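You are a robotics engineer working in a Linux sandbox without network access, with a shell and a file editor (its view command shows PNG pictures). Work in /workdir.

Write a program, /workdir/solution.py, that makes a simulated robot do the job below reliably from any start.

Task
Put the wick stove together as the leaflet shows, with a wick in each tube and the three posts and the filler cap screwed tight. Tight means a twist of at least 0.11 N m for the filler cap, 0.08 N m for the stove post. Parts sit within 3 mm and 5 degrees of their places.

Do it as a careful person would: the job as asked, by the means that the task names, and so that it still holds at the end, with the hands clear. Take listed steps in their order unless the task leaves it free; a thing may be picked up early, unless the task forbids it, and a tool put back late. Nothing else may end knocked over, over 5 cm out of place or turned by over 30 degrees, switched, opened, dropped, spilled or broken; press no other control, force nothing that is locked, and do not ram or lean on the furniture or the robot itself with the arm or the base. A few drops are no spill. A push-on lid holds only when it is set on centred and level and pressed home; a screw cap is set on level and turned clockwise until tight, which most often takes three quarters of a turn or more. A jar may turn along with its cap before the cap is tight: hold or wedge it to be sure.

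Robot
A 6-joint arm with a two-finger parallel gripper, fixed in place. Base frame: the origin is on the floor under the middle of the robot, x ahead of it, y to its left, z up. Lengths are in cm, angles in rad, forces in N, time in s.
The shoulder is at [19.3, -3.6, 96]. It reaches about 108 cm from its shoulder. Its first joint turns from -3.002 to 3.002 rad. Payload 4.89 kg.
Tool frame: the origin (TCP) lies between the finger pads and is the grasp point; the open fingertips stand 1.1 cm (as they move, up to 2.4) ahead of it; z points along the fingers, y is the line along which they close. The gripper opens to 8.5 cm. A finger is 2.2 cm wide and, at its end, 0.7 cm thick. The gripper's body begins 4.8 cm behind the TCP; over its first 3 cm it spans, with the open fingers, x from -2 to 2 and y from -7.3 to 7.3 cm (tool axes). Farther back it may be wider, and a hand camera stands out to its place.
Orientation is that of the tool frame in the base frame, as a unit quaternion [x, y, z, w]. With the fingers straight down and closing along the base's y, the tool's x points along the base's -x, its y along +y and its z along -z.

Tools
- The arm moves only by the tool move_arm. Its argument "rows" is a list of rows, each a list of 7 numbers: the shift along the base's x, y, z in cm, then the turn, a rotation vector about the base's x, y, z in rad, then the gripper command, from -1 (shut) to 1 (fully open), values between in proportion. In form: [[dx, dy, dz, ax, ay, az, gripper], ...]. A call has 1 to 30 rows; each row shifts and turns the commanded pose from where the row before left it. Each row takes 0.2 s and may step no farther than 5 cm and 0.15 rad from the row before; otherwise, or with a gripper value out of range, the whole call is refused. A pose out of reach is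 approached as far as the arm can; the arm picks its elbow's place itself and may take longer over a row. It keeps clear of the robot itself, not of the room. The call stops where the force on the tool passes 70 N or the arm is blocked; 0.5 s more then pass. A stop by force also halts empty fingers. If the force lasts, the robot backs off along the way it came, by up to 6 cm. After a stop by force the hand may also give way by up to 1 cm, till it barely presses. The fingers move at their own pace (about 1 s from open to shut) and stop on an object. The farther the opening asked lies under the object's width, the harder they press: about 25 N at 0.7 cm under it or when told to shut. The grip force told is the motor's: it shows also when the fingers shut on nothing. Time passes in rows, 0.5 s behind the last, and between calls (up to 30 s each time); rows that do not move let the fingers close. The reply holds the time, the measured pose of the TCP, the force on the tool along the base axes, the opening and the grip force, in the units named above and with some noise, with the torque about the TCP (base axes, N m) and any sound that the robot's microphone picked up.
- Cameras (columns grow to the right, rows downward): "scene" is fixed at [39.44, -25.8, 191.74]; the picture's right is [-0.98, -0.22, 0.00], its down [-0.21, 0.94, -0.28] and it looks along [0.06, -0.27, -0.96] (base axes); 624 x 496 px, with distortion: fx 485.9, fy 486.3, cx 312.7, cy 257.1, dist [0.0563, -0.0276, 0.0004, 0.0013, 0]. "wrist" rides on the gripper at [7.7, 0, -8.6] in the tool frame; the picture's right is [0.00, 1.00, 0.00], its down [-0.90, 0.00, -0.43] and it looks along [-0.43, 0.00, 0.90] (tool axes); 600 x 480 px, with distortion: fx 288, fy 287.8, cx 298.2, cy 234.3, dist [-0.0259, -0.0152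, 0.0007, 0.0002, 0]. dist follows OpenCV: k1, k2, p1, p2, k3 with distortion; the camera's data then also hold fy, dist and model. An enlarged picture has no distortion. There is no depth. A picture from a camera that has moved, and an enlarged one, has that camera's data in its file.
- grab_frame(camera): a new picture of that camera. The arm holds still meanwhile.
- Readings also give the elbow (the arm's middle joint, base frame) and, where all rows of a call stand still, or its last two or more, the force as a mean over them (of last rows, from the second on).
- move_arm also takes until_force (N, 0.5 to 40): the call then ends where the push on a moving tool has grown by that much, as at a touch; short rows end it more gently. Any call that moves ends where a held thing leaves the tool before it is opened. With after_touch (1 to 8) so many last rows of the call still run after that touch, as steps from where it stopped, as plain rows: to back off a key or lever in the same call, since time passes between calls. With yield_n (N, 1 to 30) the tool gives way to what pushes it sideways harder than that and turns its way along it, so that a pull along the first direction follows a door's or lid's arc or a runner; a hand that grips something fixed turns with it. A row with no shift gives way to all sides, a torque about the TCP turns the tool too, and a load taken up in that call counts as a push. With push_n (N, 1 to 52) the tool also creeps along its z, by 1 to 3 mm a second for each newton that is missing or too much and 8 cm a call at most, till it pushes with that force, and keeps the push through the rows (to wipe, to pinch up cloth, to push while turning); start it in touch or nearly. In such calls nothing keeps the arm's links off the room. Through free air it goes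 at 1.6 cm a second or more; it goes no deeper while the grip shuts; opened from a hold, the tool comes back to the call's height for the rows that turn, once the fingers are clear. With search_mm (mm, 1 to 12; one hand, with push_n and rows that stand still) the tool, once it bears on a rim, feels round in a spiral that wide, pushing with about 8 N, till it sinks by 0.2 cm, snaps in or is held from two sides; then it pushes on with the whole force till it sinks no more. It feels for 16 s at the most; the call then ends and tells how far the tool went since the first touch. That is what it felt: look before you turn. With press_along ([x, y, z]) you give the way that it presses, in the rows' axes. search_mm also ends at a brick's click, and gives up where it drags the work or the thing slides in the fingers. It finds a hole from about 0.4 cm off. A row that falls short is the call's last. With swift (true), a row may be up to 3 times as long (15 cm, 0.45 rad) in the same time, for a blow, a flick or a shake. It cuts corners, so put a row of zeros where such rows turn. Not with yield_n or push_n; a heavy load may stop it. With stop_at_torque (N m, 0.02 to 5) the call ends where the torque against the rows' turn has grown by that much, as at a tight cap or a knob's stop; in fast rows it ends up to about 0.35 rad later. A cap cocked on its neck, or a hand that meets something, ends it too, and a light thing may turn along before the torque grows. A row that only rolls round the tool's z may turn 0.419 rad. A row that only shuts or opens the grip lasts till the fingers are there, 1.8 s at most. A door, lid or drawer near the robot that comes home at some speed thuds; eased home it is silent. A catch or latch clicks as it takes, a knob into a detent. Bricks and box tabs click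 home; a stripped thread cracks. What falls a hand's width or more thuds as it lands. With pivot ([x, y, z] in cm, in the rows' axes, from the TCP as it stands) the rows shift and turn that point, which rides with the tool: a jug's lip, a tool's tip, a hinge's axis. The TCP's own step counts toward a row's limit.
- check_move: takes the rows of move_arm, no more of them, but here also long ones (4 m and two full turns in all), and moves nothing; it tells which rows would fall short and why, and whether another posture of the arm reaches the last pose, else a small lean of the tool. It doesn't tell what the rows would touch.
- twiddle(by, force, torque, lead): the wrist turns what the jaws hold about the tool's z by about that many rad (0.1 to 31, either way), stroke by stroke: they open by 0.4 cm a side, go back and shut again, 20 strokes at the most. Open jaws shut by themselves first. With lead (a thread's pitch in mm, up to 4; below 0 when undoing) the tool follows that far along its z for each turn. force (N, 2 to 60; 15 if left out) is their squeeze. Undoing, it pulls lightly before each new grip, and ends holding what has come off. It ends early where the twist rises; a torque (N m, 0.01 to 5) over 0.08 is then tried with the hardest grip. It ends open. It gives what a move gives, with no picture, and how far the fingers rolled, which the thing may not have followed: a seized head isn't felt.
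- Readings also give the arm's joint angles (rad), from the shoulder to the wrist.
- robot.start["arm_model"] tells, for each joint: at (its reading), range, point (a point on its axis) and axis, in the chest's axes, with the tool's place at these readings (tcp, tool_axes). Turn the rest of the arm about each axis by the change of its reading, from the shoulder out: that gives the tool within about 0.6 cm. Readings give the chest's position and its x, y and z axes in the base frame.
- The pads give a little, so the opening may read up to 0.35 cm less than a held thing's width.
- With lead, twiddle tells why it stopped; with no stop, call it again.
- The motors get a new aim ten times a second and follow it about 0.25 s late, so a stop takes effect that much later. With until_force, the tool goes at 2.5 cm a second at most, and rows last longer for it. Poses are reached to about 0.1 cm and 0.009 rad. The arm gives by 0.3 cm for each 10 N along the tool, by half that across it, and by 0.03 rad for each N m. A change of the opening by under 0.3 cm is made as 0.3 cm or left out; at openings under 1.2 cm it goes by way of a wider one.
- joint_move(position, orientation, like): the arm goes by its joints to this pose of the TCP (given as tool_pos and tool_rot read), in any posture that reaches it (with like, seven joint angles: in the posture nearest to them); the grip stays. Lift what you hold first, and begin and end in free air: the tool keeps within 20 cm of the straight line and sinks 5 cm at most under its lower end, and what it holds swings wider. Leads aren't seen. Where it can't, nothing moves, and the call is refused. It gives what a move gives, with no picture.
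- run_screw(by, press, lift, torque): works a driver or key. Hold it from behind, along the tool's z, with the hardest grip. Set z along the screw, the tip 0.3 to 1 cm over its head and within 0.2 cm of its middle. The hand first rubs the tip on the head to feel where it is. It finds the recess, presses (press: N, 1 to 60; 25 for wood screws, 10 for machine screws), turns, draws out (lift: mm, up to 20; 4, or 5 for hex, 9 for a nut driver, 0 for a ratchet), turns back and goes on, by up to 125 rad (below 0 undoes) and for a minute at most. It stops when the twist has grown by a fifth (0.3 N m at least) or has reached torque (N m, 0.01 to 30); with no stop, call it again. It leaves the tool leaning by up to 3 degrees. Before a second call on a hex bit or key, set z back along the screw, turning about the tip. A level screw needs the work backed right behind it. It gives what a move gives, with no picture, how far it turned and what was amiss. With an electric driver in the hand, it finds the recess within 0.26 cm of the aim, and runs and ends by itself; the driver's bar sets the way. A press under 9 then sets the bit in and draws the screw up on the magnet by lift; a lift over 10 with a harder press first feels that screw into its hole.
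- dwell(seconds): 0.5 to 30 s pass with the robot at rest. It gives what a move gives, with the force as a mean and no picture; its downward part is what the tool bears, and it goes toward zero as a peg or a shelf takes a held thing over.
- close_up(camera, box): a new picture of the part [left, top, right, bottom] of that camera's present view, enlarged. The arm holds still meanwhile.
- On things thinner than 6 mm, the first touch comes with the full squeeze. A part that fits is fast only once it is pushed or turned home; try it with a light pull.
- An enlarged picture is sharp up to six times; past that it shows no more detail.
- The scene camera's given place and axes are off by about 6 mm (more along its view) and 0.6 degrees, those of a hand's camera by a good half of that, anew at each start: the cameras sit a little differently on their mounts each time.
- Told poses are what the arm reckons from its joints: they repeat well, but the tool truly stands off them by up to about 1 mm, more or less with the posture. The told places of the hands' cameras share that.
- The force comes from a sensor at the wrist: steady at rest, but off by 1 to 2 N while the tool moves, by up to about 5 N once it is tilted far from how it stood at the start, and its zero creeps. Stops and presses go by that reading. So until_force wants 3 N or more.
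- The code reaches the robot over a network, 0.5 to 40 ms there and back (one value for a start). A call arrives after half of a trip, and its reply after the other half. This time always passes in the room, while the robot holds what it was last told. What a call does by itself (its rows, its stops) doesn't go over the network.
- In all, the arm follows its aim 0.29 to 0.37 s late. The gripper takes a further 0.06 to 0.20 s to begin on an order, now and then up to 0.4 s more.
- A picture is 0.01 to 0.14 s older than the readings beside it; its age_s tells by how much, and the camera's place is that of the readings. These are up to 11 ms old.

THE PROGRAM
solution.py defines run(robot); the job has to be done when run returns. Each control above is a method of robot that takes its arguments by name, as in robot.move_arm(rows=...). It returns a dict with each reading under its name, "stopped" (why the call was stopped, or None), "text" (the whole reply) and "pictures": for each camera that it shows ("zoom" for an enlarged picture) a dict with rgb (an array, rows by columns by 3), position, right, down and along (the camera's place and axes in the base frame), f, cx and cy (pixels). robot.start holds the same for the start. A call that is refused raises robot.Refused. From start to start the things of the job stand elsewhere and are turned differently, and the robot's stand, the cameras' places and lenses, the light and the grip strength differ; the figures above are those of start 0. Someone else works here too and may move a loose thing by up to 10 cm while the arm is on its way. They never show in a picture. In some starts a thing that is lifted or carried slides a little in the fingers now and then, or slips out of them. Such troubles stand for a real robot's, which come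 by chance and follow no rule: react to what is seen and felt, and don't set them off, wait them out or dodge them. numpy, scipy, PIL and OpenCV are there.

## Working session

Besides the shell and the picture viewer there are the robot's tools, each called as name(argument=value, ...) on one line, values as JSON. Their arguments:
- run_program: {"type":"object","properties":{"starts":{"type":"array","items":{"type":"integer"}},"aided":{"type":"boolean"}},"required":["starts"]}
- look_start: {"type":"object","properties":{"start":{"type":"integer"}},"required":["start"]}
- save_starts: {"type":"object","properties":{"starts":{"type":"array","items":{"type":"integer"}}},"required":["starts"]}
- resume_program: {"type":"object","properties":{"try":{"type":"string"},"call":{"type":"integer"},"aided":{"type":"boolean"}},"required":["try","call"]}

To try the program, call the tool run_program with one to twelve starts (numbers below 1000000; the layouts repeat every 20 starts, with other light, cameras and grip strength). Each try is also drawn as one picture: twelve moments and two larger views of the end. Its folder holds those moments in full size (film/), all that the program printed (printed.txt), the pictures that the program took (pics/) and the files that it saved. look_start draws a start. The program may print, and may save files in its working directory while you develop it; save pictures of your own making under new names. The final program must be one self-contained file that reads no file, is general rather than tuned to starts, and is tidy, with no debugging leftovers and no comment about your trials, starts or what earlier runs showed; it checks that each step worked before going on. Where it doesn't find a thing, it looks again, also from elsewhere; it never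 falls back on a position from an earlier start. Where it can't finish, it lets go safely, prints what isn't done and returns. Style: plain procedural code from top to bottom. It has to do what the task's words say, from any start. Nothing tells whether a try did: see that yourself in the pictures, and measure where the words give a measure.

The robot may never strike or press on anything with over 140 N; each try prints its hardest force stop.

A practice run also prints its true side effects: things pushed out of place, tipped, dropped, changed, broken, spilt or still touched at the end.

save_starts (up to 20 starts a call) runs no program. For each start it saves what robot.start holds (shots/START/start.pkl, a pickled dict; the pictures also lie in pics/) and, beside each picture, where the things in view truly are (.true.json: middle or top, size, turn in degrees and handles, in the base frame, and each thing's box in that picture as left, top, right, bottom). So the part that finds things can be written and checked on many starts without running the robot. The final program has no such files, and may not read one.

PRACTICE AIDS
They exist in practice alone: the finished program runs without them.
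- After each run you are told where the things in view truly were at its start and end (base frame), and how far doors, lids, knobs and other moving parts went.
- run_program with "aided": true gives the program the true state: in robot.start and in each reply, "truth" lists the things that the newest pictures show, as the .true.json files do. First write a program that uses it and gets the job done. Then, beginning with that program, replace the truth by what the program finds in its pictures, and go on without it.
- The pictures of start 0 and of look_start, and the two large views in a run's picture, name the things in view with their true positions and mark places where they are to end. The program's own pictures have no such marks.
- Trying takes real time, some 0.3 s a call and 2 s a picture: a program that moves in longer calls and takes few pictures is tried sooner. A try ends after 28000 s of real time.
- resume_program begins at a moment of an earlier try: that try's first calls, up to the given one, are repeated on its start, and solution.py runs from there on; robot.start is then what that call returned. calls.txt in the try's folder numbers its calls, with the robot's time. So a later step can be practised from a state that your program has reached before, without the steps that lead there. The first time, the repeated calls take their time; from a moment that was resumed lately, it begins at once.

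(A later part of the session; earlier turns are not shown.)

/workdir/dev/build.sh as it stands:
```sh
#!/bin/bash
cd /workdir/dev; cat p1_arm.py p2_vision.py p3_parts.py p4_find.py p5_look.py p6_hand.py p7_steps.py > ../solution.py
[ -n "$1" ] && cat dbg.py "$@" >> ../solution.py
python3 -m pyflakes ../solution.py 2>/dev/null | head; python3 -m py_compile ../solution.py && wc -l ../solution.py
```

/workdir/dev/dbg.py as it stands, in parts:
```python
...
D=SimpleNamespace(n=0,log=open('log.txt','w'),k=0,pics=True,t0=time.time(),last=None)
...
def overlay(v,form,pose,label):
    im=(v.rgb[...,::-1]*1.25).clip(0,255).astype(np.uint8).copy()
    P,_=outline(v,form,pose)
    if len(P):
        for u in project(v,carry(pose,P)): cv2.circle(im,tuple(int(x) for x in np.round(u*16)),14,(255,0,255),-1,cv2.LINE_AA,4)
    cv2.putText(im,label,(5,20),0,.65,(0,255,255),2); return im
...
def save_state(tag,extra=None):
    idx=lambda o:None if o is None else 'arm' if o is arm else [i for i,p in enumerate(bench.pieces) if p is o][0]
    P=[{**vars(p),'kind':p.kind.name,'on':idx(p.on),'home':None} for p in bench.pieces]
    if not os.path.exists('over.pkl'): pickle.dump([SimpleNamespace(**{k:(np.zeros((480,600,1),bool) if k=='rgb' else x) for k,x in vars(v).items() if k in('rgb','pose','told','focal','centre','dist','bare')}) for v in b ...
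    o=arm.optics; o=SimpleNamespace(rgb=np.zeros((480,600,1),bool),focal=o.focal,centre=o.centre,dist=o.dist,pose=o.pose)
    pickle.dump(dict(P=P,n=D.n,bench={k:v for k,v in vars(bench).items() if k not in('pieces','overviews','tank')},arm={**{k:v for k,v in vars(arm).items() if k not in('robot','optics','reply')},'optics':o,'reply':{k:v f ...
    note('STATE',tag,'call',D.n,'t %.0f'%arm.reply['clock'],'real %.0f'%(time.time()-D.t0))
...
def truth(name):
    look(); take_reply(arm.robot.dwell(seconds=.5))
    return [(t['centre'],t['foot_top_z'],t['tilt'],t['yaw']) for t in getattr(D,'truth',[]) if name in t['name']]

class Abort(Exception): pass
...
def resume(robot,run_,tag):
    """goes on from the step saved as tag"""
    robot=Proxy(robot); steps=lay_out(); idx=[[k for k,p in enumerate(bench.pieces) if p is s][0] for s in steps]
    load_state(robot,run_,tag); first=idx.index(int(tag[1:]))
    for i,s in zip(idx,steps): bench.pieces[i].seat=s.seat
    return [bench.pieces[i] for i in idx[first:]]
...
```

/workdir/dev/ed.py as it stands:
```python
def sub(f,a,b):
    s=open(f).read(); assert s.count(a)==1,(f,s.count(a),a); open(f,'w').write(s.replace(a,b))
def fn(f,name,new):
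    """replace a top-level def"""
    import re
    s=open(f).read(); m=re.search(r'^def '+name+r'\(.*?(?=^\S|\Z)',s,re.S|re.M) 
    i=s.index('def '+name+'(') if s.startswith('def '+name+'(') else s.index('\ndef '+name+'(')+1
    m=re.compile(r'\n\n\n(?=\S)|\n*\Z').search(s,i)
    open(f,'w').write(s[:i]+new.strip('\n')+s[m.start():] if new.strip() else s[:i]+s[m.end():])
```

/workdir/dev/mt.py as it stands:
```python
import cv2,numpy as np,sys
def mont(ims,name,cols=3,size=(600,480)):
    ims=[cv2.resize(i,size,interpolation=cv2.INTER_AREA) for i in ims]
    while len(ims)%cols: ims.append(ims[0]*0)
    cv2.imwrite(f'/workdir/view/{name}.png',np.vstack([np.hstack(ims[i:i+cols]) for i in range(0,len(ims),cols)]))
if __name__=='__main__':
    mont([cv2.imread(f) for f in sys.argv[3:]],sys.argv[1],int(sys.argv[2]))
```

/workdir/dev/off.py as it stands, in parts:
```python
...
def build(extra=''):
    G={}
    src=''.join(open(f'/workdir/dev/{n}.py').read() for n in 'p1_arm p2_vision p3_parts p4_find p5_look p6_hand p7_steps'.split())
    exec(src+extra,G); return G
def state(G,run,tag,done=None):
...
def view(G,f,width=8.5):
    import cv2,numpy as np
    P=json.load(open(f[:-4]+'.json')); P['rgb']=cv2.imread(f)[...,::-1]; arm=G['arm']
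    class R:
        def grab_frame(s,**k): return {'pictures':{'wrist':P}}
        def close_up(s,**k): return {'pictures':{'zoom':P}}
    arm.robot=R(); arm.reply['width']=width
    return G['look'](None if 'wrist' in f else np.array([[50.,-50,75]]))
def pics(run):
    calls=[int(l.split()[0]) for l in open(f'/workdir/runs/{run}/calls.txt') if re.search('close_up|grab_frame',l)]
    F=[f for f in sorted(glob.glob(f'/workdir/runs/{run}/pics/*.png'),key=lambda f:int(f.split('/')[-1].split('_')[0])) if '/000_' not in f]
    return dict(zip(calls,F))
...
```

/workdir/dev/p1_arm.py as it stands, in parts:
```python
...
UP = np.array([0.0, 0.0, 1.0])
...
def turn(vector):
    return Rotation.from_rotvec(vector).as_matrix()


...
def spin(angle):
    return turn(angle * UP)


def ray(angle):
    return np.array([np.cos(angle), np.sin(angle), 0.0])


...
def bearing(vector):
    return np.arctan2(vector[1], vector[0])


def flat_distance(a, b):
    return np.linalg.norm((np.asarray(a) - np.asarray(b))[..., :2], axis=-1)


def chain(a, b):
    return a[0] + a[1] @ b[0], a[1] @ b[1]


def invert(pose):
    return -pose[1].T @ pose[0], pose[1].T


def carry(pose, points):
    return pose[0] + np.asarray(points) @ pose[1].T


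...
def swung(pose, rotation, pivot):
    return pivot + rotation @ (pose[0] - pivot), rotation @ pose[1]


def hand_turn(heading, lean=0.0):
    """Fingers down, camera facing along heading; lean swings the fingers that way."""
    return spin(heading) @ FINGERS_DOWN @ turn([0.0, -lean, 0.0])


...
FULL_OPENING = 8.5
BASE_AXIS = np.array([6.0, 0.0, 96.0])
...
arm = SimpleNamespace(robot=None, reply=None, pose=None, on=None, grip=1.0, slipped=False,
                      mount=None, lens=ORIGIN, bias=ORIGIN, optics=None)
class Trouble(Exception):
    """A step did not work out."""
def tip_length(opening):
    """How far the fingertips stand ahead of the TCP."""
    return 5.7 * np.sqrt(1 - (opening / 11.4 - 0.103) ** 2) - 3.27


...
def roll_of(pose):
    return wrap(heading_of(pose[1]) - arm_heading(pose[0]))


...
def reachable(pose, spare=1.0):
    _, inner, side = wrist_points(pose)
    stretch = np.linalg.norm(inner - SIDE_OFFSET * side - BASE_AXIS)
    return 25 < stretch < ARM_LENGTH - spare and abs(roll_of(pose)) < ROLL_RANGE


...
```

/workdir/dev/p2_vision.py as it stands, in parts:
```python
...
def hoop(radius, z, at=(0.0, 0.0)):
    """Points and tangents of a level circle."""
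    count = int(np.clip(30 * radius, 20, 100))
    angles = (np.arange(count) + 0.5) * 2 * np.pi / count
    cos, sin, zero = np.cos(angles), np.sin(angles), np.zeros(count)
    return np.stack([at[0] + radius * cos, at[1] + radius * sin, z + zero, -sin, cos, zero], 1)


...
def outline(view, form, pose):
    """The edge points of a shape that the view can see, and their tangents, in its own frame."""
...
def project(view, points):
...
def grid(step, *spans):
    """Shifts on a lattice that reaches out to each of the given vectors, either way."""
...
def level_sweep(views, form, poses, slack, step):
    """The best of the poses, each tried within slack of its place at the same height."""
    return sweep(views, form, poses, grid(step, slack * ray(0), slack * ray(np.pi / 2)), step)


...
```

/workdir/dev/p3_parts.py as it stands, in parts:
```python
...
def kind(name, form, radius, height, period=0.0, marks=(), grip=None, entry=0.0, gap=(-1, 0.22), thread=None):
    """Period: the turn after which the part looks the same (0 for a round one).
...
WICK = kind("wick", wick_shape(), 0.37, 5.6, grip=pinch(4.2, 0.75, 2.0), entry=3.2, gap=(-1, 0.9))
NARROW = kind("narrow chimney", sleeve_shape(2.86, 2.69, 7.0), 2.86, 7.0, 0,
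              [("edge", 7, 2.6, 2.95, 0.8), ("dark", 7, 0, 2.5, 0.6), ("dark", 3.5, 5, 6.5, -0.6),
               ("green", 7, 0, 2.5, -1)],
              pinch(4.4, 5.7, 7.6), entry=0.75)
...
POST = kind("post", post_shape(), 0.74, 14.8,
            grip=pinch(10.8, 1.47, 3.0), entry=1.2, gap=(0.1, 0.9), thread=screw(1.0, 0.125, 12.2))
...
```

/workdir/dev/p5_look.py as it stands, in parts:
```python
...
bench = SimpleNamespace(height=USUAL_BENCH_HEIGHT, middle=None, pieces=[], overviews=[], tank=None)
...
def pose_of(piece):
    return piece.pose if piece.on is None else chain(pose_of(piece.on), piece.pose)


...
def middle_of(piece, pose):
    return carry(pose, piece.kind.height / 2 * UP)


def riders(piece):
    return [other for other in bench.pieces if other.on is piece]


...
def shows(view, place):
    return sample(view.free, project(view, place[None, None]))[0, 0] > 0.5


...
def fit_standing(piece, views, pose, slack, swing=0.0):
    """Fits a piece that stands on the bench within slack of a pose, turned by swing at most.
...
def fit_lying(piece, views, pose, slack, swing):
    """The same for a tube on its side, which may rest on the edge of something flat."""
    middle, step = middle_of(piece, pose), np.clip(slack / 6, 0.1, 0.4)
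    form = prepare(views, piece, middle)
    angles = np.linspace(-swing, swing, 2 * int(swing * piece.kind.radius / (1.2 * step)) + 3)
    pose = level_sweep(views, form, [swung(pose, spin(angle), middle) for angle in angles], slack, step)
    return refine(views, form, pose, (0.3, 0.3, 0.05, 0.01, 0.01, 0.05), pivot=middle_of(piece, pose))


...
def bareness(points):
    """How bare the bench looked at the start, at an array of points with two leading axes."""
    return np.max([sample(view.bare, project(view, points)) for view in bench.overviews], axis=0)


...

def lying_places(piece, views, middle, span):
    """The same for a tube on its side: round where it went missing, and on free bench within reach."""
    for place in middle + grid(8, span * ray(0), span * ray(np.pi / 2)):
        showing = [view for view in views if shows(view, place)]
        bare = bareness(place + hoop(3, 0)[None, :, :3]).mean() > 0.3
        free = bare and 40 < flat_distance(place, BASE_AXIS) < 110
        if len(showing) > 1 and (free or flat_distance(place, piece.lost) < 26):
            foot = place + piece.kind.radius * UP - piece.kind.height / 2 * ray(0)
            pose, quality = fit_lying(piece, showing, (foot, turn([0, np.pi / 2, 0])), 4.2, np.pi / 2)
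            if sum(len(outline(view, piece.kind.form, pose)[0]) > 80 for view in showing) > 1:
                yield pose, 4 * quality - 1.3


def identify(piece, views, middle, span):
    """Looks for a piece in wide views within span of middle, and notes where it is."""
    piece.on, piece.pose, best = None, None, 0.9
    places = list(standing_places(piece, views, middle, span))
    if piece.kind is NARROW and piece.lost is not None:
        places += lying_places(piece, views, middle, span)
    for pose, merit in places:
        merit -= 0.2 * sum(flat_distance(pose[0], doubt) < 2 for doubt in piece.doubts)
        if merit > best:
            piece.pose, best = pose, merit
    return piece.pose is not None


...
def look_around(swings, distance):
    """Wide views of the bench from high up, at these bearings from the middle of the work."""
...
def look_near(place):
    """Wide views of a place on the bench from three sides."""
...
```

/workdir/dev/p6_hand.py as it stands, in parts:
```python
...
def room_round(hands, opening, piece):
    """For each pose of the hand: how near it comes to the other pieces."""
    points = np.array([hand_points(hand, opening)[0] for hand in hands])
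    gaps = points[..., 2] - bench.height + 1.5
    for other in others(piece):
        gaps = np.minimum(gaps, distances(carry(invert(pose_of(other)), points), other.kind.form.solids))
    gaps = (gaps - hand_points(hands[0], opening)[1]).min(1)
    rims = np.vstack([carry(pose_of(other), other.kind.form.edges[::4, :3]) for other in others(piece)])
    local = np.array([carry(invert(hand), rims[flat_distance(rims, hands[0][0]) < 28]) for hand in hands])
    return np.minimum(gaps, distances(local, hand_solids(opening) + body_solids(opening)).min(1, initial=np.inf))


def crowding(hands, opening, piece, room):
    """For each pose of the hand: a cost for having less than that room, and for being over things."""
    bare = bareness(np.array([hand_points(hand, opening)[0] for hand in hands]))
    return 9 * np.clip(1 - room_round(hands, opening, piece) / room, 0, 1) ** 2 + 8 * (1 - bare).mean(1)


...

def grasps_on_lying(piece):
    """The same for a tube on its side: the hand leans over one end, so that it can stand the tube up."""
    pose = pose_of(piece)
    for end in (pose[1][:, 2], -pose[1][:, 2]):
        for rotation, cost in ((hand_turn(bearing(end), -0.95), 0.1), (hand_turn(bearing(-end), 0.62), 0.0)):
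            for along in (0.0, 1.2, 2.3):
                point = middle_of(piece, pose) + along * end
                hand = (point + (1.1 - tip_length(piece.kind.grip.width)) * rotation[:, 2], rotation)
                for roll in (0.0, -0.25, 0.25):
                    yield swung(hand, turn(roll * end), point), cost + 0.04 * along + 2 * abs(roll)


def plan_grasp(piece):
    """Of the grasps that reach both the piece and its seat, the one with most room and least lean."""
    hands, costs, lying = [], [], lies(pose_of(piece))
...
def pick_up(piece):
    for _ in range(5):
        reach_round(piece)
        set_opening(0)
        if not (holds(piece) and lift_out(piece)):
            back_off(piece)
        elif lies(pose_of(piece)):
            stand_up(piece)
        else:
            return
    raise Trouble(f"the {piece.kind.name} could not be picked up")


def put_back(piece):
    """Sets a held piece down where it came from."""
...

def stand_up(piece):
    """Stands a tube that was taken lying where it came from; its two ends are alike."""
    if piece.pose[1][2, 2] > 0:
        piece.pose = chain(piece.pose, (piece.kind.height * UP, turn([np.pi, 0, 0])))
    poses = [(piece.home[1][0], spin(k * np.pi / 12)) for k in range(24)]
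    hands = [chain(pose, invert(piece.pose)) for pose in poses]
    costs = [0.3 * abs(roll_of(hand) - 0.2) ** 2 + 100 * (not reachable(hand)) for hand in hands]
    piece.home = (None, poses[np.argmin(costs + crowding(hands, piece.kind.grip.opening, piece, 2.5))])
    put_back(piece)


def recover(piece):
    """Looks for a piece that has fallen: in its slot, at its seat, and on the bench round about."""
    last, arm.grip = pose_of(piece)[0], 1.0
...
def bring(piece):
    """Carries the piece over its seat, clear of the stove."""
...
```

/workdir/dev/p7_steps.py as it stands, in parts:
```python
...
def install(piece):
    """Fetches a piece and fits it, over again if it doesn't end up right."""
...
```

View /workdir/view/a.png

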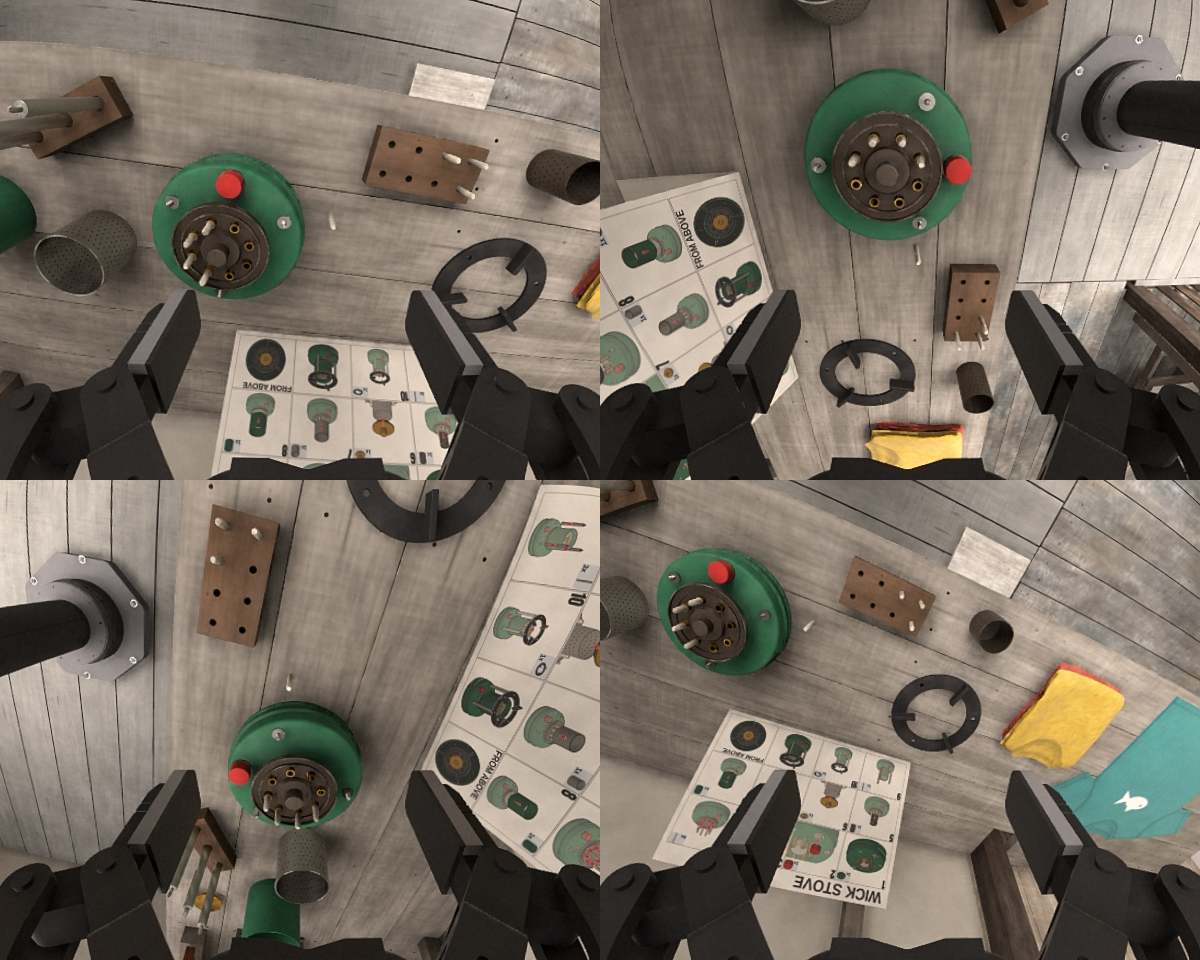

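```bash
cd /workdir; python3 - <<'E'
import glob,re
n=0
for d in sorted(glob.glob('runs/0[2-6]*')):
    k=int(d.split('/')[1][:3])
    if k not in (25,26,32,40,42,53,55,66,67,68): continue
    try: L=open(d+'/log.txt').read().split('\n')
    except: continue
    n+=1; step=''; last=''
    for i,l in enumerate(L):
        if 'STEP' in l: step=l.split('STEP')[1][:20]
        if 'PLAN_GRASP' in l: g=int(l[1:l.index(']')])
        if 'left the tool' in l:
            c=int(l[1:l.index(']')]); print(d[5:],step,'+%d'%(c-g),re.sub(r'F \[.*?\] T \[.*?\]','',l.split('move_arm')[1])[:95])
print(n)
E
```

```text
026_start4  4 pan ring +8  {'until_force': 8} 9 z 79.60  w 3.95 stopped in row 9: the held thing left the tool; the comma
032_start9  7 narrow chimney +11  {'until_force': 8} 9 z 83.30  w 3.36 stopped in row 9: the held thing left the tool; the comma
032_start9  3 green jacket +12  {} 14 z 105.70  w 0.0 heard: thud stopped in row 8: the held thing left the tool; the commande
040_start21  7 narrow chimney +13  {} 3 z 94.52  w 3.33 heard: thud stopped in row 3: the held thing left the tool; the commanded
040_start30  18 post +10  {} 5 z 104.24  w 0.0 stopped in row 4: the held thing left the tool; the commanded pose is now
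040_start31  7 narrow chimney +13  {} 3 z 94.42  w 4.13 heard: thud stopped in row 3: the held thing left the tool; the commanded
040_start38  12 wick +11  {'until_force': 8} 9 z 83.15  w 0.0 stopped in row 7: the held thing left the tool; the comman
042_start26  4 pan ring +10  {} 30 z 92.88  w 2.16 heard: thud stopped in row 20: the held thing left the tool; the command
042_start33  2 flame spreader +11  {'until_force': 8} 9 z 79.32  w 0.0 stopped in row 6: the held thing left the tool; the comman
042_start36  2 flame spreader +11  {} 23 z 95.99  w 0.0 heard: thud stopped in row 23: the held thing left the tool; the commande
042_start36  6 middle chimney +11  {'until_force': 8} 9 z 86.21  w 0.0 stopped in row 9: the held thing left the tool; the comman
042_start39  3 green jacket +12  {} 14 z 99.70  w 0.0 stopped in row 5: the held thing left the tool; the commanded pose is now
042_start49  7 narrow chimney +12  {} 17 z 87.33  w 3.36 stopped in row 7: the held thing left the tool; the commanded pose is no
053_start42  11 wick +11  {} 16 z 90.34  w 0.0 stopped in row 10: the held thing left the tool; the commanded pose is no
053_start47  5 burner plate +12  {} 16 z 86.87  w 0.0 stopped in row 10: the held thing left the tool; the commanded pose is no
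055_start61  2 flame spreader +13  {} 23 z 88.21  w 0.0 heard: thud stopped in row 12: the held thing left the tool; the commande
055_start62  5 burner plate +11  {'until_force': 8} 9 z 79.06  w 0.0 stopped in row 6: the held thing left the tool; the comman
055_start62  4 pan ring +11  {} 30 z 84.53  w 1.33 stopped in row 8: the held thing left the tool; the commanded pose is no
067_start70  18 post +8  {'until_force': 8} 9 z 90.39  w 0.61 stopped in row 9: the held thing left the tool; the comma
067_start70  19 post +9  {'until_force': 8} 9 z 90.69  w 0.0 stopped in row 9: the held thing left the tool; the comman
068_start87  14 wick +14  {} 15 z 94.64  w 0.0 heard: thud stopped in row 11: the held thing left the tool; the commande
81
```

```bash
cd /workdir; cat > dev/inj.py <<'E'
_send=send; INJ=[None]
def send(rows,**o):
    if INJ[0] and riders(arm) and sys._getframe(2).f_code.co_name=='travel':
        leg,frac=INJ[0]
        if leg==0:
            k=int(frac*(len(rows)-1)); rows=[list(r) for r in rows[:k+2]]; g=2*(riders(arm)[0].kind.grip.width+1)/FULL_OPENING-1
            for r in rows[k:]: r[6]=g
            INJ[0]=None; arm.grip=g; p=riders(arm)[0]; h=p.on; p.on=None; _send(rows); p.on=h; arm.slipped=True
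            raise Trouble('practice drop')
        INJ[0]=(leg-1,frac)
    return _send(rows,**o)
E
cat > dev/e72.py <<'E'
def run(robot):
    p=np.array(robot.start['tool_pos']); run_,tag=[(r,t) for r,t in CASES if np.linalg.norm(np.array(pickle.load(open(f'/workdir/runs/{r}/state_{t}.pkl','rb'))['arm']['reply']['tool_pos'])-p)<.3][0]
    left=resume(robot,run_,tag); D.pics=False; K=left[0].kind; seen=[]
    todo=[p for p in left if p.kind is K]
    for p,inj in zip(todo,[(1,.45),(0,.9),(1,.3),(1,.6),(0,.5),(1,.15),(1,.8),(1,.5)]):
        try:
            pick_up(p); INJ[0]=inj; bring(p)
        except Trouble as t:
            last=pose_of(p)[0]; p.on,p.pose=None,None; arm.grip=1.
            look_near(np.array([*last[:2],bench.height]))
            T=[t for t in truth(K.name.split()[-1]) if t[1][1]-t[1][0]<16 and (t[2]>3 or abs(t[1][0]-73.5)>.15)]
            new=[t for t in T if not any(np.linalg.norm(np.array(t[0])-s)<.3 for s in seen)]; seen+=[np.array(t[0]) for t in new]
            print(inj,'from',last.round(1),'call',D.n,'->',[t for t in new if not(t[2]<1 and abs(t[1][0]-73)<.1 and t[1][1]-t[1][0]<3.5)])
    look_around((0.4,0,-0.4),1.0); save_state('end')
CASES=[('068_start80','s10'),('068_start83','s10'),('068_start80','s18'),('068_start83','s18'),('068_start86','s18')]
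E
dev/build.sh inj.py e72.py; grep -h "STATE s1[08] " runs/068_start8[036]/log.txt
```

```text
1662 ../solution.py
[91] STATE s10 call 91 t 198 real 276
[425] STATE s18 call 425 t 698 real 837
[94] STATE s10 call 94 t 200 real 271
[444] STATE s18 call 444 t 705 real 818
[99] STATE s10 call 99 t 219 real 281
[439] STATE s18 call 439 t 748 real 850
```

resume_program(try="068_start80", call=91, aided=true)

```text
start 80: the program ran to its end; ended at 492 s after 170 calls; force stops 0; side effects: none; picture: runs/069_start80/film.png
truly, at the start (base frame, cm): stove tank middle [46.3, -61.0, 77.6], turned -133.0 degrees; burner plate middle [60.8, -46.9, 74.4], turned -138.0 degrees; stiff wick middle [56.3, -29.4, 76.3], turned -142.0 degrees; stiff wick middle [53.4, -31.6, 76.3], turned -142.0 degrees; stiff wick middle [50.6, -33.8, 76.3], turned -142.0 degrees; stiff wick middle [47.7, -36.0, 76.3], turned -142.0 degrees; stiff wick middle [58.6, -32.4, 76.3], turned -142.0 degrees; stiff wick middle [55.8, -34.6, 76.3], turned -142.0 degrees; stiff wick middle [52.9, -36.8, 76.3], turned -142.0 degrees; stiff wick middle [50.1, -39.0, 76.3], turned -142.0 degrees; narrow chimney middle [64.5, -25.6, 76.5], turned -162.0 degrees; middle chimney middle [31.8, -73.2, 77.4], turned -134.0 degrees; green jacket middle [29.6, -96.9, 78.3], turned -94.0 degrees; flame spreader middle [8.0, -85.4, 74.5], turned -5.0 degrees; pan ring middle [78.1, -38.5, 74.2], turned -115.0 degrees; filler cap middle [54.2, -84.0, 73.8], turned -68.0 degrees
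truly, at the end (base frame, cm): stove tank middle [46.3, -61.0, 77.6], turned -133.0 degrees; burner plate middle [46.2, -61.0, 82.4], turned -89.0 degrees; stiff wick middle [50.3, -44.4, 75.8], turned 175.0 degrees; stiff wick middle [50.9, -40.0, 76.0], turned 149.0 degrees; stiff wick middle [56.4, -54.0, 73.4], turned 52.0 degrees; stiff wick middle [47.8, -36.1, 76.3], turned -157.0 degrees; stiff wick middle [48.6, -49.7, 73.4], turned 109.0 degrees; stiff wick middle [55.7, -34.6, 76.3], turned -144.0 degrees; stiff wick middle [46.6, -46.0, 73.4], turned 106.0 degrees; stiff wick middle [44.7, -49.7, 73.4], turned 121.0 degrees; narrow chimney middle [64.5, -25.6, 76.5], turned -162.0 degrees; middle chimney middle [31.8, -73.2, 77.4], turned -134.0 degrees; green jacket middle [29.6, -96.9, 78.3], turned -94.0 degrees; flame spreader middle [8.0, -85.4, 74.5], turned -5.0 degrees; pan ring middle [78.1, -38.5, 74.2], turned -115.0 degrees; filler cap middle [40.5, -55.5, 80.1], turned -33.0 degrees
[103] practice drop
(1, 0.45) from [ 46.2 -50.5  87.3] call 112 -> [([47.1, -47.5, 75.8], [73.0, 78.6], 1, -170.0)]
[121] practice drop
(0, 0.9) from [ 47.8 -36.1  86.7] call 130 -> []
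[143] practice drop
(1, 0.3) from [ 49.8 -47.9  87.3] call 152 -> [([46.6, -46.0, 73.4], [72.8, 73.9], 90, 106.0), ([44.7, -49.7, 73.4], [73.0, 73.7], 90, 121.0)]
[162] practice drop
(1, 0.6) from [ 48.8 -54.9  87.4] call 171 -> [([56.4, -54.0, 73.4], [72.8, 73.9], 90, 52.0)]
[180] practice drop
(0, 0.5) from [ 55.8 -34.7  83.3] call 189 -> []
[202] practice drop
(1, 0.15) from [ 52.4 -39.2  87.3] call 211 -> [([50.9, -40.0, 76.0], [75.5, 76.4], 90, 149.0)]
[224] practice drop
(1, 0.8) from [ 49.3 -54.1  87.4] call 233 -> [([48.6, -49.7, 73.4], [72.9, 73.8], 90, 109.0)]
[246] practice drop
(1, 0.5) from [ 49.8 -45.4  87.3] call 255 -> [([50.3, -44.4, 75.8], [73.0, 78.6], 0, 175.0)]
```

resume_program(try="068_start80", call=425, aided=true)

```text
start 80: the program ran to its end; ended at 810 s after 68 calls; force stops 0; side effects: none; picture: runs/070_start80/film.png
truly, at the start (base frame, cm): stove tank middle [46.3, -61.0, 77.6], turned -133.0 degrees; burner plate middle [60.8, -46.9, 74.4], turned -138.0 degrees; stiff wick middle [56.3, -29.4, 76.3], turned -142.0 degrees; stiff wick middle [53.4, -31.6, 76.3], turned -142.0 degrees; stiff wick middle [50.6, -33.8, 76.3], turned -142.0 degrees; stiff wick middle [47.7, -36.0, 76.3], turned -142.0 degrees; stiff wick middle [58.6, -32.4, 76.3], turned -142.0 degrees; stiff wick middle [55.8, -34.6, 76.3], turned -142.0 degrees; stiff wick middle [52.9, -36.8, 76.3], turned -142.0 degrees; stiff wick middle [50.1, -39.0, 76.3], turned -142.0 degrees; narrow chimney middle [64.5, -25.6, 76.5], turned -162.0 degrees; middle chimney middle [31.8, -73.2, 77.4], turned -134.0 degrees; green jacket middle [29.6, -96.9, 78.3], turned -94.0 degrees; flame spreader middle [8.0, -85.4, 74.5], turned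 -5.0 degrees; pan ring middle [78.1, -38.5, 74.2], turned -115.0 degrees; filler cap middle [54.2, -84.0, 73.8], turned -68.0 degrees
truly, at the end (base frame, cm): stove tank middle [46.3, -61.0, 77.6], turned -133.0 degrees; burner plate middle [46.3, -61.1, 82.4], turned -88.0 degrees; stiff wick middle [47.6, -57.6, 81.8], turned -179.0 degrees; stiff wick middle [44.9, -64.5, 81.8], turned -118.0 degrees; narrow chimney middle [46.3, -61.2, 84.9], turned 171.0 degrees; middle chimney middle [46.3, -61.1, 85.8], turned -59.0 degrees; green jacket middle [46.4, -61.0, 86.7], turned -19.0 degrees; flame spreader middle [46.3, -61.1, 89.1], turned -3.0 degrees; pan ring middle [78.1, -38.5, 74.2], turned -115.0 degrees; filler cap middle [40.5, -55.5, 80.1], turned -33.0 degrees; stove post middle [30.5, -61.2, 80.4], turned -112.0 degrees; stove post middle [18.0, -69.3, 80.9], turned -105.0 degrees; stove post middle [32.6, -78.2, 73.8], turned -111.0 degrees; post block middle [18.0, -69.3, 74.4], turned -129.0 degrees
[439] practice drop
(1, 0.45) from [ 27.3 -67.9  95.5] call 447 -> []
[458] practice drop
(0, 0.9) from [ 18.1 -69.3  94.1] call 466 -> []
[479] practice drop
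(1, 0.3) from [ 32.  -60.5  95.4] call 487 -> []
```

```bash
cd /workdir/dev; python3 - <<'E'
from off import *
import cv2
from mt import mont
P=pics('069_start80'); W=[f for c,f in P.items() if 'wrist' in f]; print(list(P.items())[-10:])
Q=pics('070_start80'); X=[f for c,f in Q.items() if 'wrist' in f]
mont([cv2.imread(f) for f in W[-7:-5]+X[-7:-5]],'a',2)
E
```

```text
[(146, '/workdir/runs/069_start80/pics/263_wrist.png'), (148, '/workdir/runs/069_start80/pics/268_zoom.png'), (150, '/workdir/runs/069_start80/pics/276_zoom.png'), (151, '/workdir/runs/069_start80/pics/281_wrist.png'), (155, '/workdir/runs/069_start80/pics/283_wrist.png'), (160, '/workdir/runs/069_start80/pics/286_wrist.png'), (165, '/workdir/runs/069_start80/pics/287_wrist.png'), (167, '/workdir/runs/069_start80/pics/290_wrist.png'), (169, '/workdir/runs/069_start80/pics/292_wrist.png'), (170, '/workdir/runs/069_start80/pics/294_wrist.png')]
```

View /workdir/view/a.png

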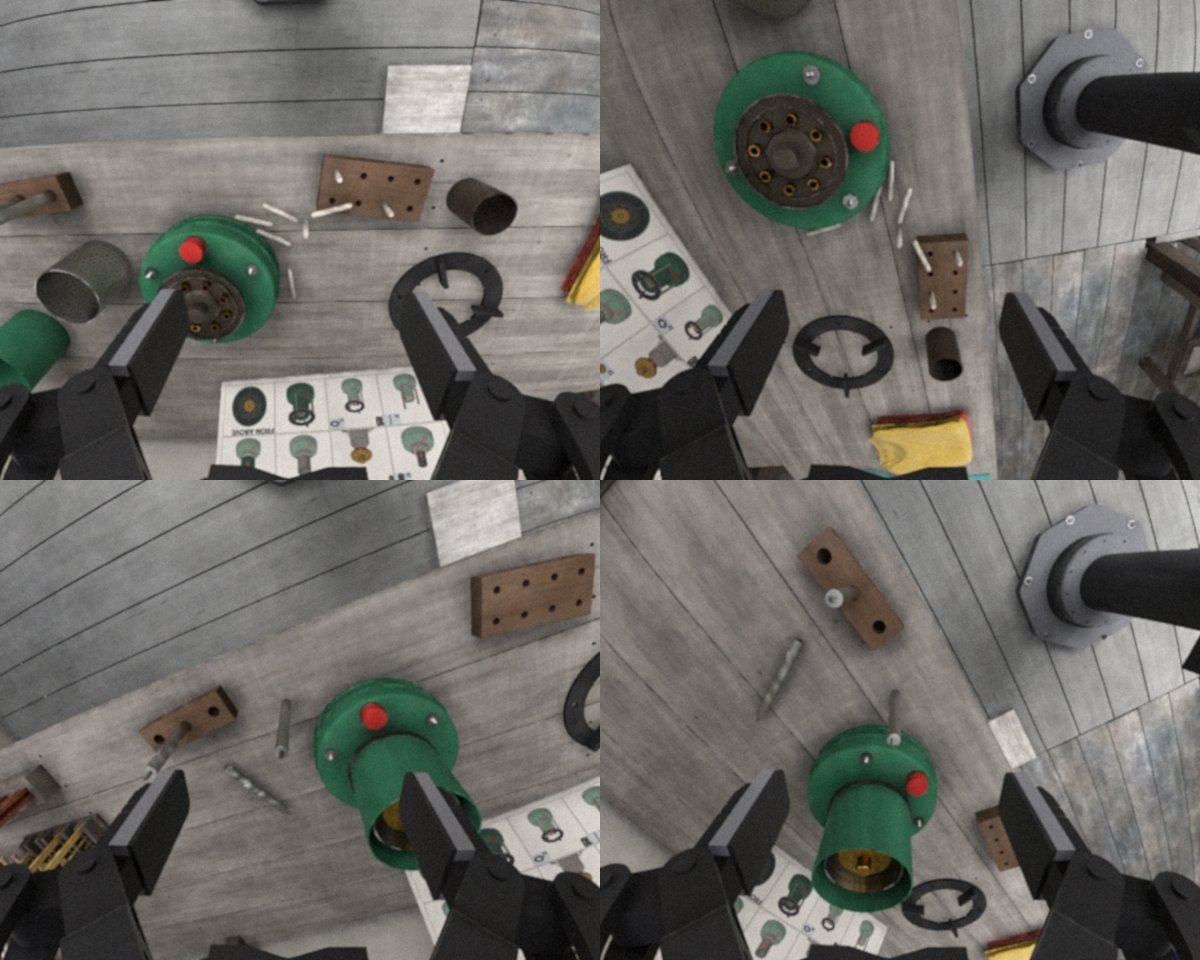

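```bash
cd /workdir; cd dev; python3 - <<'E'
from ed import sub
sub('p5_look.py','''    angles = np.linspace(-swing, swing, 2 * int(swing * piece.kind.radius / (1.2 * step)) + 3)
    pose = level_sweep(views, form, [swung''','''    angles = np.linspace(-swing, swing, 2 * int(swing * piece.kind.height / (3 * step)) + 3)
    pose = level_sweep(views, form, [swung''')
E
cat > t23.py <<'E'
from off import *
import time
G=build(); globals().update({k:v for k,v in G.items() if k not in('view','state')})
def test(run,srun,tag,idx,files,lost):
    state(G,srun,tag); n=bench.pieces[idx]; n.on,n.pose=None,None; n.lost=np.array([*lost,bench.height])
    V=[view(G,f) for f in files]; t=time.time(); out=[]
    for place in n.lost+grid(8,24*ray(0),24*ray(np.pi/2)):
        S=[v for v in V if shows(v,place)]
        if len(S)<2: continue
        foot = place + n.kind.radius * UP - n.kind.height / 2 * ray(0)
        for nm,(p,q) in (('L',fit_lying(n,S,(foot,turn([0,np.pi/2,0])),4.2,np.pi/2)),('S',fit_standing(n,S,(place,np.eye(3)),4.2))):
            out.append((round(q,2),nm,middle_of(n,p)[:2].round(1).tolist(),[len(outline(v,n.kind.form,p)[0]) for v in S],round(float(bareness(middle_of(n,p)[None,None]*[1,1,0]+bench.height*UP+hoop(1.5,0)[None,:,:3]).mean()),1)))
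    print(run,round(time.time()-t)); [print('  ',o) for o in sorted(out,reverse=True)[:12]]
if __name__=='__main__':
    P=pics('068_start87'); test('87','068_start87','s14',14,[P[c] for c in (227,229,231)],(66.5,-42))
    W=[f for c,f in pics('069_start80').items() if 'wrist' in f]; test('069','068_start80','s10',17,W[-7:-4],(49.8,-45.4))
    W=[f for c,f in pics('070_start80').items() if 'wrist' in f]; test('070','068_start80','s18',20,W[-7:-4],(32,-60.5))
E
python3 t23.py
```

```text
87 18
   (1.0, 'S', [82.7, -13.4], [0, 28], 0.0)
   (0.91, 'L', [66.9, -57.6], [0, 0, 22], 0.0)
   (0.88, 'S', [73.4, -25.7], [14, 14, 14], 0.0)
   (0.85, 'L', [62.4, -32.1], [53, 33, 0], 0.3)
   (0.79, 'S', [68.2, -25.4], [14, 14, 14], 0.0)
   (0.77, 'S', [66.9, -42.1], [86, 88, 82], 1.0)
   (0.76, 'L', [39.3, -57.7], [49, 35, 49], 0.0)
   (0.73, 'L', [65.0, -48.9], [22, 0, 22], 0.0)
   (0.72, 'S', [71.2, -22.7], [23, 19], 0.0)
   (0.65, 'S', [76.4, -68.6], [94, 90], 0.8)
   (0.63, 'L', [77.9, -66.8], [96, 99], 0.6)
   (0.62, 'L', [84.6, -58.4], [99, 99, 95], 0.9)
069 18
   (0.83, 'L', [44.5, -49.6], [95, 98, 95], 0.6)
   (0.82, 'S', [55.8, -34.6], [14, 14, 14], 0.0)
   (0.8, 'L', [50.7, -38.6], [20, 20, 0], 0.0)
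   (0.79, 'S', [47.7, -36.1], [14, 28, 14], 0.0)
   (0.77, 'L', [56.4, -54.1], [99, 66, 99], 0.7)
   (0.77, 'L', [46.6, -46.0], [98, 99, 95], 1.0)
   (0.65, 'S', [65.7, -27.9], [47, 36, 54], 0.4)
   (0.61, 'S', [50.3, -44.5], [87, 88, 84], 1.0)
   (0.61, 'L', [72.0, -35.6], [13, 35], 0.0)
   (0.6, 'S', [37.5, -65.4], [8, 33, 5], 0.2)
   (0.51, 'L', [39.4, -65.2], [39, 0], 0.0)
   (0.47, 'S', [70.5, -35.0], [50, 60], 0.0)
070 38
   (0.91, 'S', [51.6, -66.6], [0, 22, 0], 0.0)
   (0.74, 'S', [30.5, -61.2], [136, 137, 137], 1.0)
   (0.74, 'L', [56.8, -60.9], [0, 19], 0.0)
   (0.69, 'S', [43.9, -66.1], [16, 39, 0], 0.7)
   (0.6, 'S', [6.9, -40.1], [0, 96], 0.0)
   (0.55, 'S', [17.9, -69.3], [22, 56, 76], 0.1)
   (0.54, 'L', [51.9, -32.4], [10, 5], 0.0)
   (0.51, 'L', [16.2, -69.3], [23, 27, 2], 0.0)
   (0.5, 'L', [55.0, -41.1], [121, 114], 0.9)
   (0.47, 'L', [43.9, -64.7], [0, 43, 0], 0.4)
   (0.43, 'L', [29.8, -86.8], [136, 146], 1.0)
   (0.42, 'L', [44.9, -64.8], [16, 27, 0], 0.5)
```

```bash
cd /workdir/dev; cat > t24.py <<'E'
from t23 import *
from mt import mont
import cv2
W=[f for c,f in pics('070_start80').items() if 'wrist' in f]
state(G,'068_start80','s18'); n=bench.pieces[20]; n.on,n.pose=None,None
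V=[view(G,f) for f in W[-7:-4]]; place=np.array([32.6,-78.2,bench.height]); ims=[]
print([shows(v,place) for v in V])
for sl,sw in ((1.5,np.pi),(4.2,np.pi/2),(4.2,np.pi)):
    foot = place + n.kind.radius * UP - n.kind.height / 2 * ray(0); S=[v for v in V if shows(v,place)]
    p,q=fit_lying(n,S,(foot,turn([0,np.pi/2,0])),sl,sw); print(sl,sw,middle_of(n,p),np.degrees(bearing(p[1][:,2])),q)
    for v in V:
        u=project(v,place).astype(int); im=overlay(G,v,n.kind.form,p); im=cv2.copyMakeBorder(im,80,80,100,100,0); ims.append(im[u[1]:u[1]+160,u[0]:u[0]+200])
mont(ims,'a',3,(400,320))
E
python3 t24.py
```

```text
[np.True_, np.True_, np.True_]
1.5 3.141592653589793 [ 32.27623105 -76.90930144  73.48477866] -20.868473435168877 0.4244791666666667
4.2 1.5707963267948966 [ 32.30358083 -76.92142067  73.49403234] -20.263367218838656 0.4108527131782946
4.2 3.141592653589793 [ 32.31839864 -76.92403818  73.49304246] -20.24571254535157 0.4051948051948052
```

View /workdir/view/a.png

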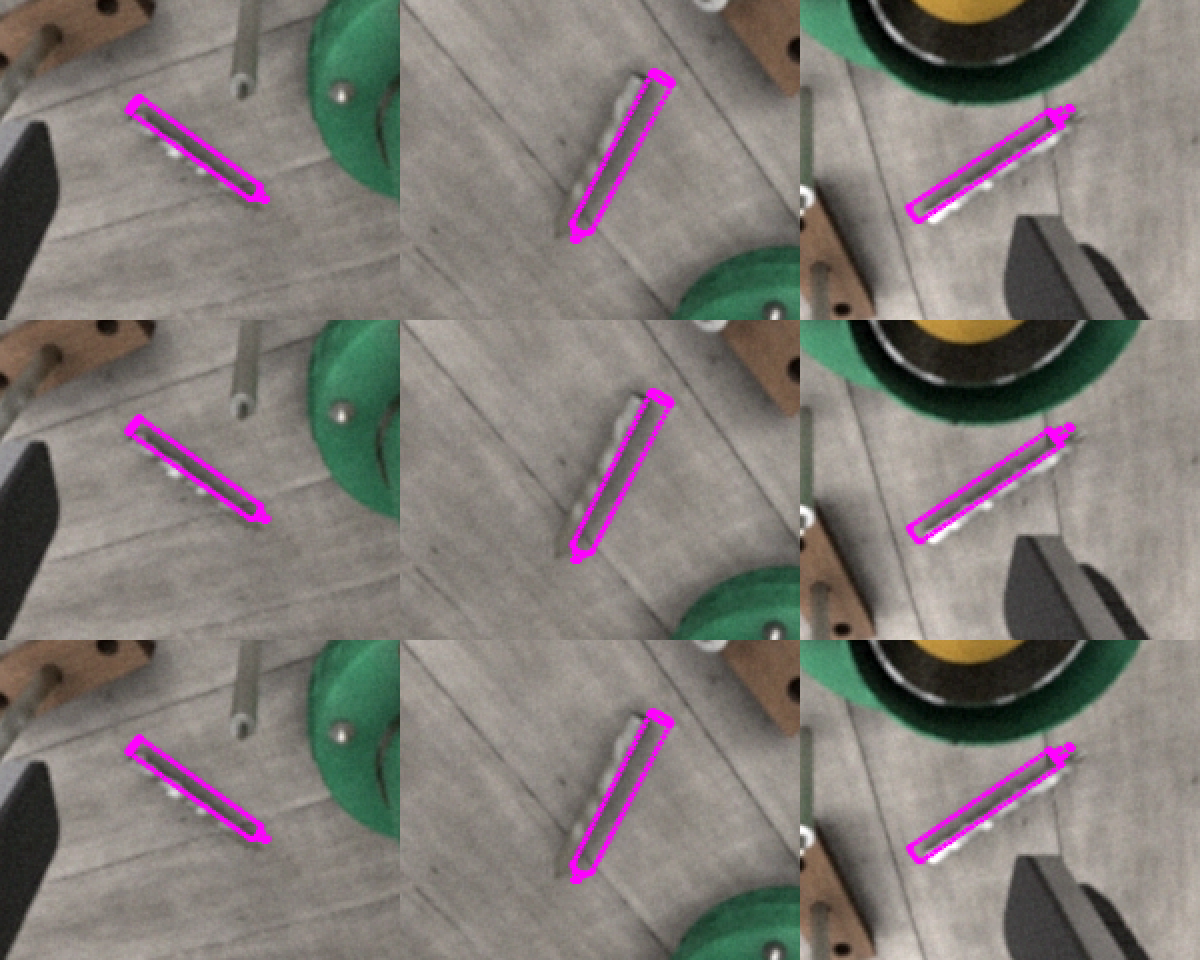

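```bash
cd /workdir/dev; python3 - <<'E'
from ed import sub,fn
sub('p5_look.py','def lying_places(','def fallen_places(')
fn('p5_look.py','fallen_places','''
def fallen_places(piece, views, middle, span):
    """The same for a tube or rod that has fallen: round where it went missing, and on free bench."""
    for place in middle + grid(8, span * ray(0), span * ray(np.pi / 2)):
        showing, away = [view for view in views if shows(view, place)], flat_distance(place, piece.lost)
        bare = bareness(place + hoop(3, 0)[None, :, :3]).mean() > 0.3
        if len(showing) < 2 or away > 26 and not (bare and 40 < flat_distance(place, BASE_AXIS) < 110):
            continue
        fits = []
        if piece.kind in (WICK, POST):
            fits.append(fit_standing(piece, showing, (place, np.eye(3)), 4.2))
        if piece.kind in (WICK, NARROW):
            foot = place + piece.kind.radius * UP - piece.kind.height / 2 * ray(0)
            fits.append(fit_lying(piece, showing, (foot, turn([0, np.pi / 2, 0])), 4.2, np.pi / 2))
        for pose, quality in fits:
            if sum(len(outline(view, piece.kind.form, pose)[0]) > 70 for view in showing) > 1:
                yield pose, 4 * quality - 1.3 - away / 100
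''')
sub('p5_look.py','''    if piece.kind is NARROW and piece.lost is not None:
        places += lying_places(piece, views, middle, span)''','''    if piece.lost is not None:
        places += fallen_places(piece, views, middle, span)''')
sub('p5_look.py','"""The same for a tube on its side, which may rest on the edge of something flat."""','"""The same for a tube or rod on its side, which may rest on the edge of something flat."""')
fn('p6_hand.py','grasps_on_lying','''
def grasps_on_lying(piece):
    """The same for one on its side: the hand leans over one end, so that it can stand the piece up."""
    pose, radius = pose_of(piece), piece.kind.radius
    for end in (pose[1][:, 2], -pose[1][:, 2]):
        for lean, cost in ((-0.95, 0.1), (0.62, 0.0)):
            rotation = hand_turn(bearing(-lean * end), lean)
            depth = min(1.1, (radius - 0.1 - 1.1 * abs(np.sin(lean))) / np.cos(lean))
            for along in (0.0, 0.4, 0.8):
                point = middle_of(piece, pose) + along * radius * end
                hand = (point + (depth - tip_length(piece.kind.grip.width)) * rotation[:, 2], rotation)
                for roll in (0.0, -0.25, 0.25) if piece.kind is NARROW else (0.0,):
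                    yield swung(hand, turn(roll * end), point), cost + 0.12 * along + 2 * abs(roll)
''')
fn('p6_hand.py','stand_up','''
def stand_up(piece):
    """Stands a piece that was taken lying on a place that has been cleared; its two ends are alike."""
    if piece.pose[1][2, 2] > 0:
        piece.pose = chain(piece.pose, (piece.kind.height * UP, turn([np.pi, 0, 0])))
    cleared = [other.home[1][0] for other in bench.pieces
               if other.on and other.home and other.home[0] is None and other.kind.radius >= piece.kind.radius]
    poses = [(place, spin(k * np.pi / 12)) for place in cleared for k in range(24)]
    hands = [chain(pose, invert(piece.pose)) for pose in poses]
    costs = [0.3 * abs(roll_of(hand) - 0.2) ** 2 + 100 * (not reachable(hand)) for hand in hands]
    piece.home = (None, poses[np.argmin(costs + crowding(hands, piece.kind.grip.opening, piece, 2.5))])
    put_back(piece)
''')
E
grep -n "def room_round" -A 14 p6_hand.py | tail -6
```

```text
58-    return np.minimum(gaps, distances(local, hand_solids(opening) + body_solids(opening)).min(1, initial=np.inf))
59-
60-
61-def crowding(hands, opening, piece, room):
62-    """For each pose of the hand: a cost for having less than that room, and for being over things."""
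63-    bare = bareness(np.array([hand_points(hand, opening)[0] for hand in hands]))
```

```bash
cd /workdir/dev; python3 - <<'E'
from ed import sub,fn
sub('p6_hand.py','''    local = np.array([carry(invert(hand), rims[flat_distance(rims, hands[0][0]) < 28]) for hand in hands])
''','''    rims = rims[flat_distance(rims[:, None], [hand[0] for hand in hands]).min(1) < 28]
    local = np.array([carry(invert(hand), rims) for hand in hands])
''')
E
cat > e73.py <<'E'
_search=search
def search(p):
    D.s+=1
    if D.s>6: raise Abort('gave up')
    return _search(p)
def run(robot):
    p=np.array(robot.start['tool_pos']); run_,tag=[(r,t) for r,t in CASES if np.linalg.norm(np.array(pickle.load(open(f'/workdir/runs/{r}/state_{t}.pkl','rb'))['arm']['reply']['tool_pos'])-p)<.3][0]
    left=resume(robot,run_,tag); K=left[0].kind
    todo=[p for p in left if p.kind is K]
    for p,inj in zip(todo,[(1,.4),(1,.5),(1,.3),(1,.45),(1,.35),(1,.6),(1,.25),(1,.5)]):
        D.s=0; INJ[0]=inj; n=D.n
        try: install(p); print(inj,'OK',n,D.n,'searches',D.s)
        except (Trouble,Abort) as t:
            print(inj,'FAILED',n,D.n,t); p.on,p.pose=None,None; arm.grip=1.
            if K is WICK: print([t for t in truth('wick') if t[2]>3 or abs(t[1][0]-73)<.1 and t[1][1]>78])
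CASES=[('068_start80','s10'),('068_start83','s10'),('068_start86','s10'),('068_start80','s18'),('068_start83','s18'),('068_start86','s18')]
E
./build.sh inj.py e73.py
```

```text
1673 ../solution.py
```

resume_program(try="068_start83", call=94, aided=true)

```text
start 83: the program crashed; ended at 1052 s after 252 calls; force stops 0; side effects: stove wick6 is still touched; picture: runs/071_start83/film.png
truly, at the start (base frame, cm): stove tank middle [45.8, -55.2, 77.6], turned -141.0 degrees; burner plate middle [67.6, -47.2, 74.4], turned -125.0 degrees; stiff wick middle [59.1, -29.2, 76.3], turned -132.0 degrees; stiff wick middle [56.7, -31.9, 76.3], turned -132.0 degrees; stiff wick middle [54.3, -34.5, 76.3], turned -132.0 degrees; stiff wick middle [51.8, -37.2, 76.3], turned -132.0 degrees; stiff wick middle [61.9, -31.8, 76.3], turned -132.0 degrees; stiff wick middle [59.5, -34.4, 76.3], turned -132.0 degrees; stiff wick middle [57.1, -37.1, 76.3], turned -132.0 degrees; stiff wick middle [54.6, -39.8, 76.3], turned -132.0 degrees; narrow chimney middle [65.0, -24.0, 76.5], turned -43.0 degrees; middle chimney middle [57.7, -78.9, 77.4], turned -117.0 degrees; green jacket middle [19.4, -84.5, 78.3], turned 14.0 degrees; flame spreader middle [6.8, -77.1, 74.5], turned -63.0 degrees; pan ring middle [82.1, -33.4, 74.2], turned -125.0 degrees; filler cap middle [35.3, -71.5, 73.8], turned -18.0 degrees
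truly, at the end (base frame, cm): stove tank middle [45.8, -55.2, 77.6], turned -140.0 degrees; burner plate middle [45.7, -55.2, 82.4], turned 175.0 degrees; stiff wick middle [54.3, -34.5, 76.3], turned -132.0 degrees; stiff wick middle [46.1, -48.5, 81.8], turned -97.0 degrees; stiff wick middle [59.5, -34.4, 76.3], turned -132.0 degrees; stiff wick middle [55.3, -46.2, 77.3], turned 14.0 degrees; stiff wick middle [49.9, -45.3, 75.8], turned -85.0 degrees; narrow chimney middle [65.0, -24.0, 76.5], turned -43.0 degrees; middle chimney middle [57.7, -78.9, 77.4], turned -117.0 degrees; green jacket middle [22.7, -91.0, 78.3], turned 8.0 degrees; flame spreader middle [6.8, -77.1, 74.5], turned -63.0 degrees; pan ring middle [82.1, -33.4, 74.2], turned -125.0 degrees; filler cap middle [40.7, -49.1, 80.1], turned 44.0 degrees; stove post middle [23.9, -61.7, 80.9], turned -135.0 degrees; stove post middle [20.4, -65.2, 80.9], turned -135.0 degrees; stove post middle [16.9, -68.7, 80.9], turned -135.0 degrees
[108] practice drop
[200] the fingers cannot get round the wick
(1, 0.4) FAILED 94 203 gave up
[([49.9, -45.3, 75.8], [73.0, 78.6], 6, -85.0)]
[215] practice drop
(1, 0.5) FAILED 205 313 gave up
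[([49.9, -45.3, 75.8], [73.0, 78.6], 6, -85.0)]
[328] practice drop
Traceback (most recent call last):
  File "solution.py", line 1669, in run
    try: install(p); print(inj,'OK',n,D.n,'searches',D.s)
         ~~~~~~~^^^
  File "solution.py", line 1615, in install
    note('STEP',i,piece.kind.name); _install(piece)
                                    ~~~~~~~~^^^^^^^
  File "solution.py", line 1514, in install
    pick_up(piece)
    ~~~~~~~^^^^^^^
  File "solution.py", line 1212, in pick_up
    stand_up(piece)
    ~~~~~~~~^^^^^^^
  File "solution.py", line 1238, in stand_up
    piece.home = (None, poses[np.argmin(costs + crowding(hands, piece.kind.grip.opening, piece, 2.5))])
                                                ~~~~~~~~^^^^^^^^^^^^^^^^^^^^^^^^^^^^^^^^^^^^^^^^^^^^
  File "solution.py", line 1049, in crowding
    bare = bareness(np.array([hand_points(hand, opening)[0] for hand in hands]))
  File "solution.py", line 809, in bareness
    return np.max([sample(view.bare, project(view, points)) for view in bench.overviews], axis=0)
                                     ~~~~~~~^^^^^^^^^^^^^^
  File "solution.py", line 322, in project
    local = (points - view.pose[0]) @ view.pose[1]
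             ~~~~~~~^~~~~~~~~~~~~~
ValueError: operands could not be broadcast together with shapes (0,) (3,)
```

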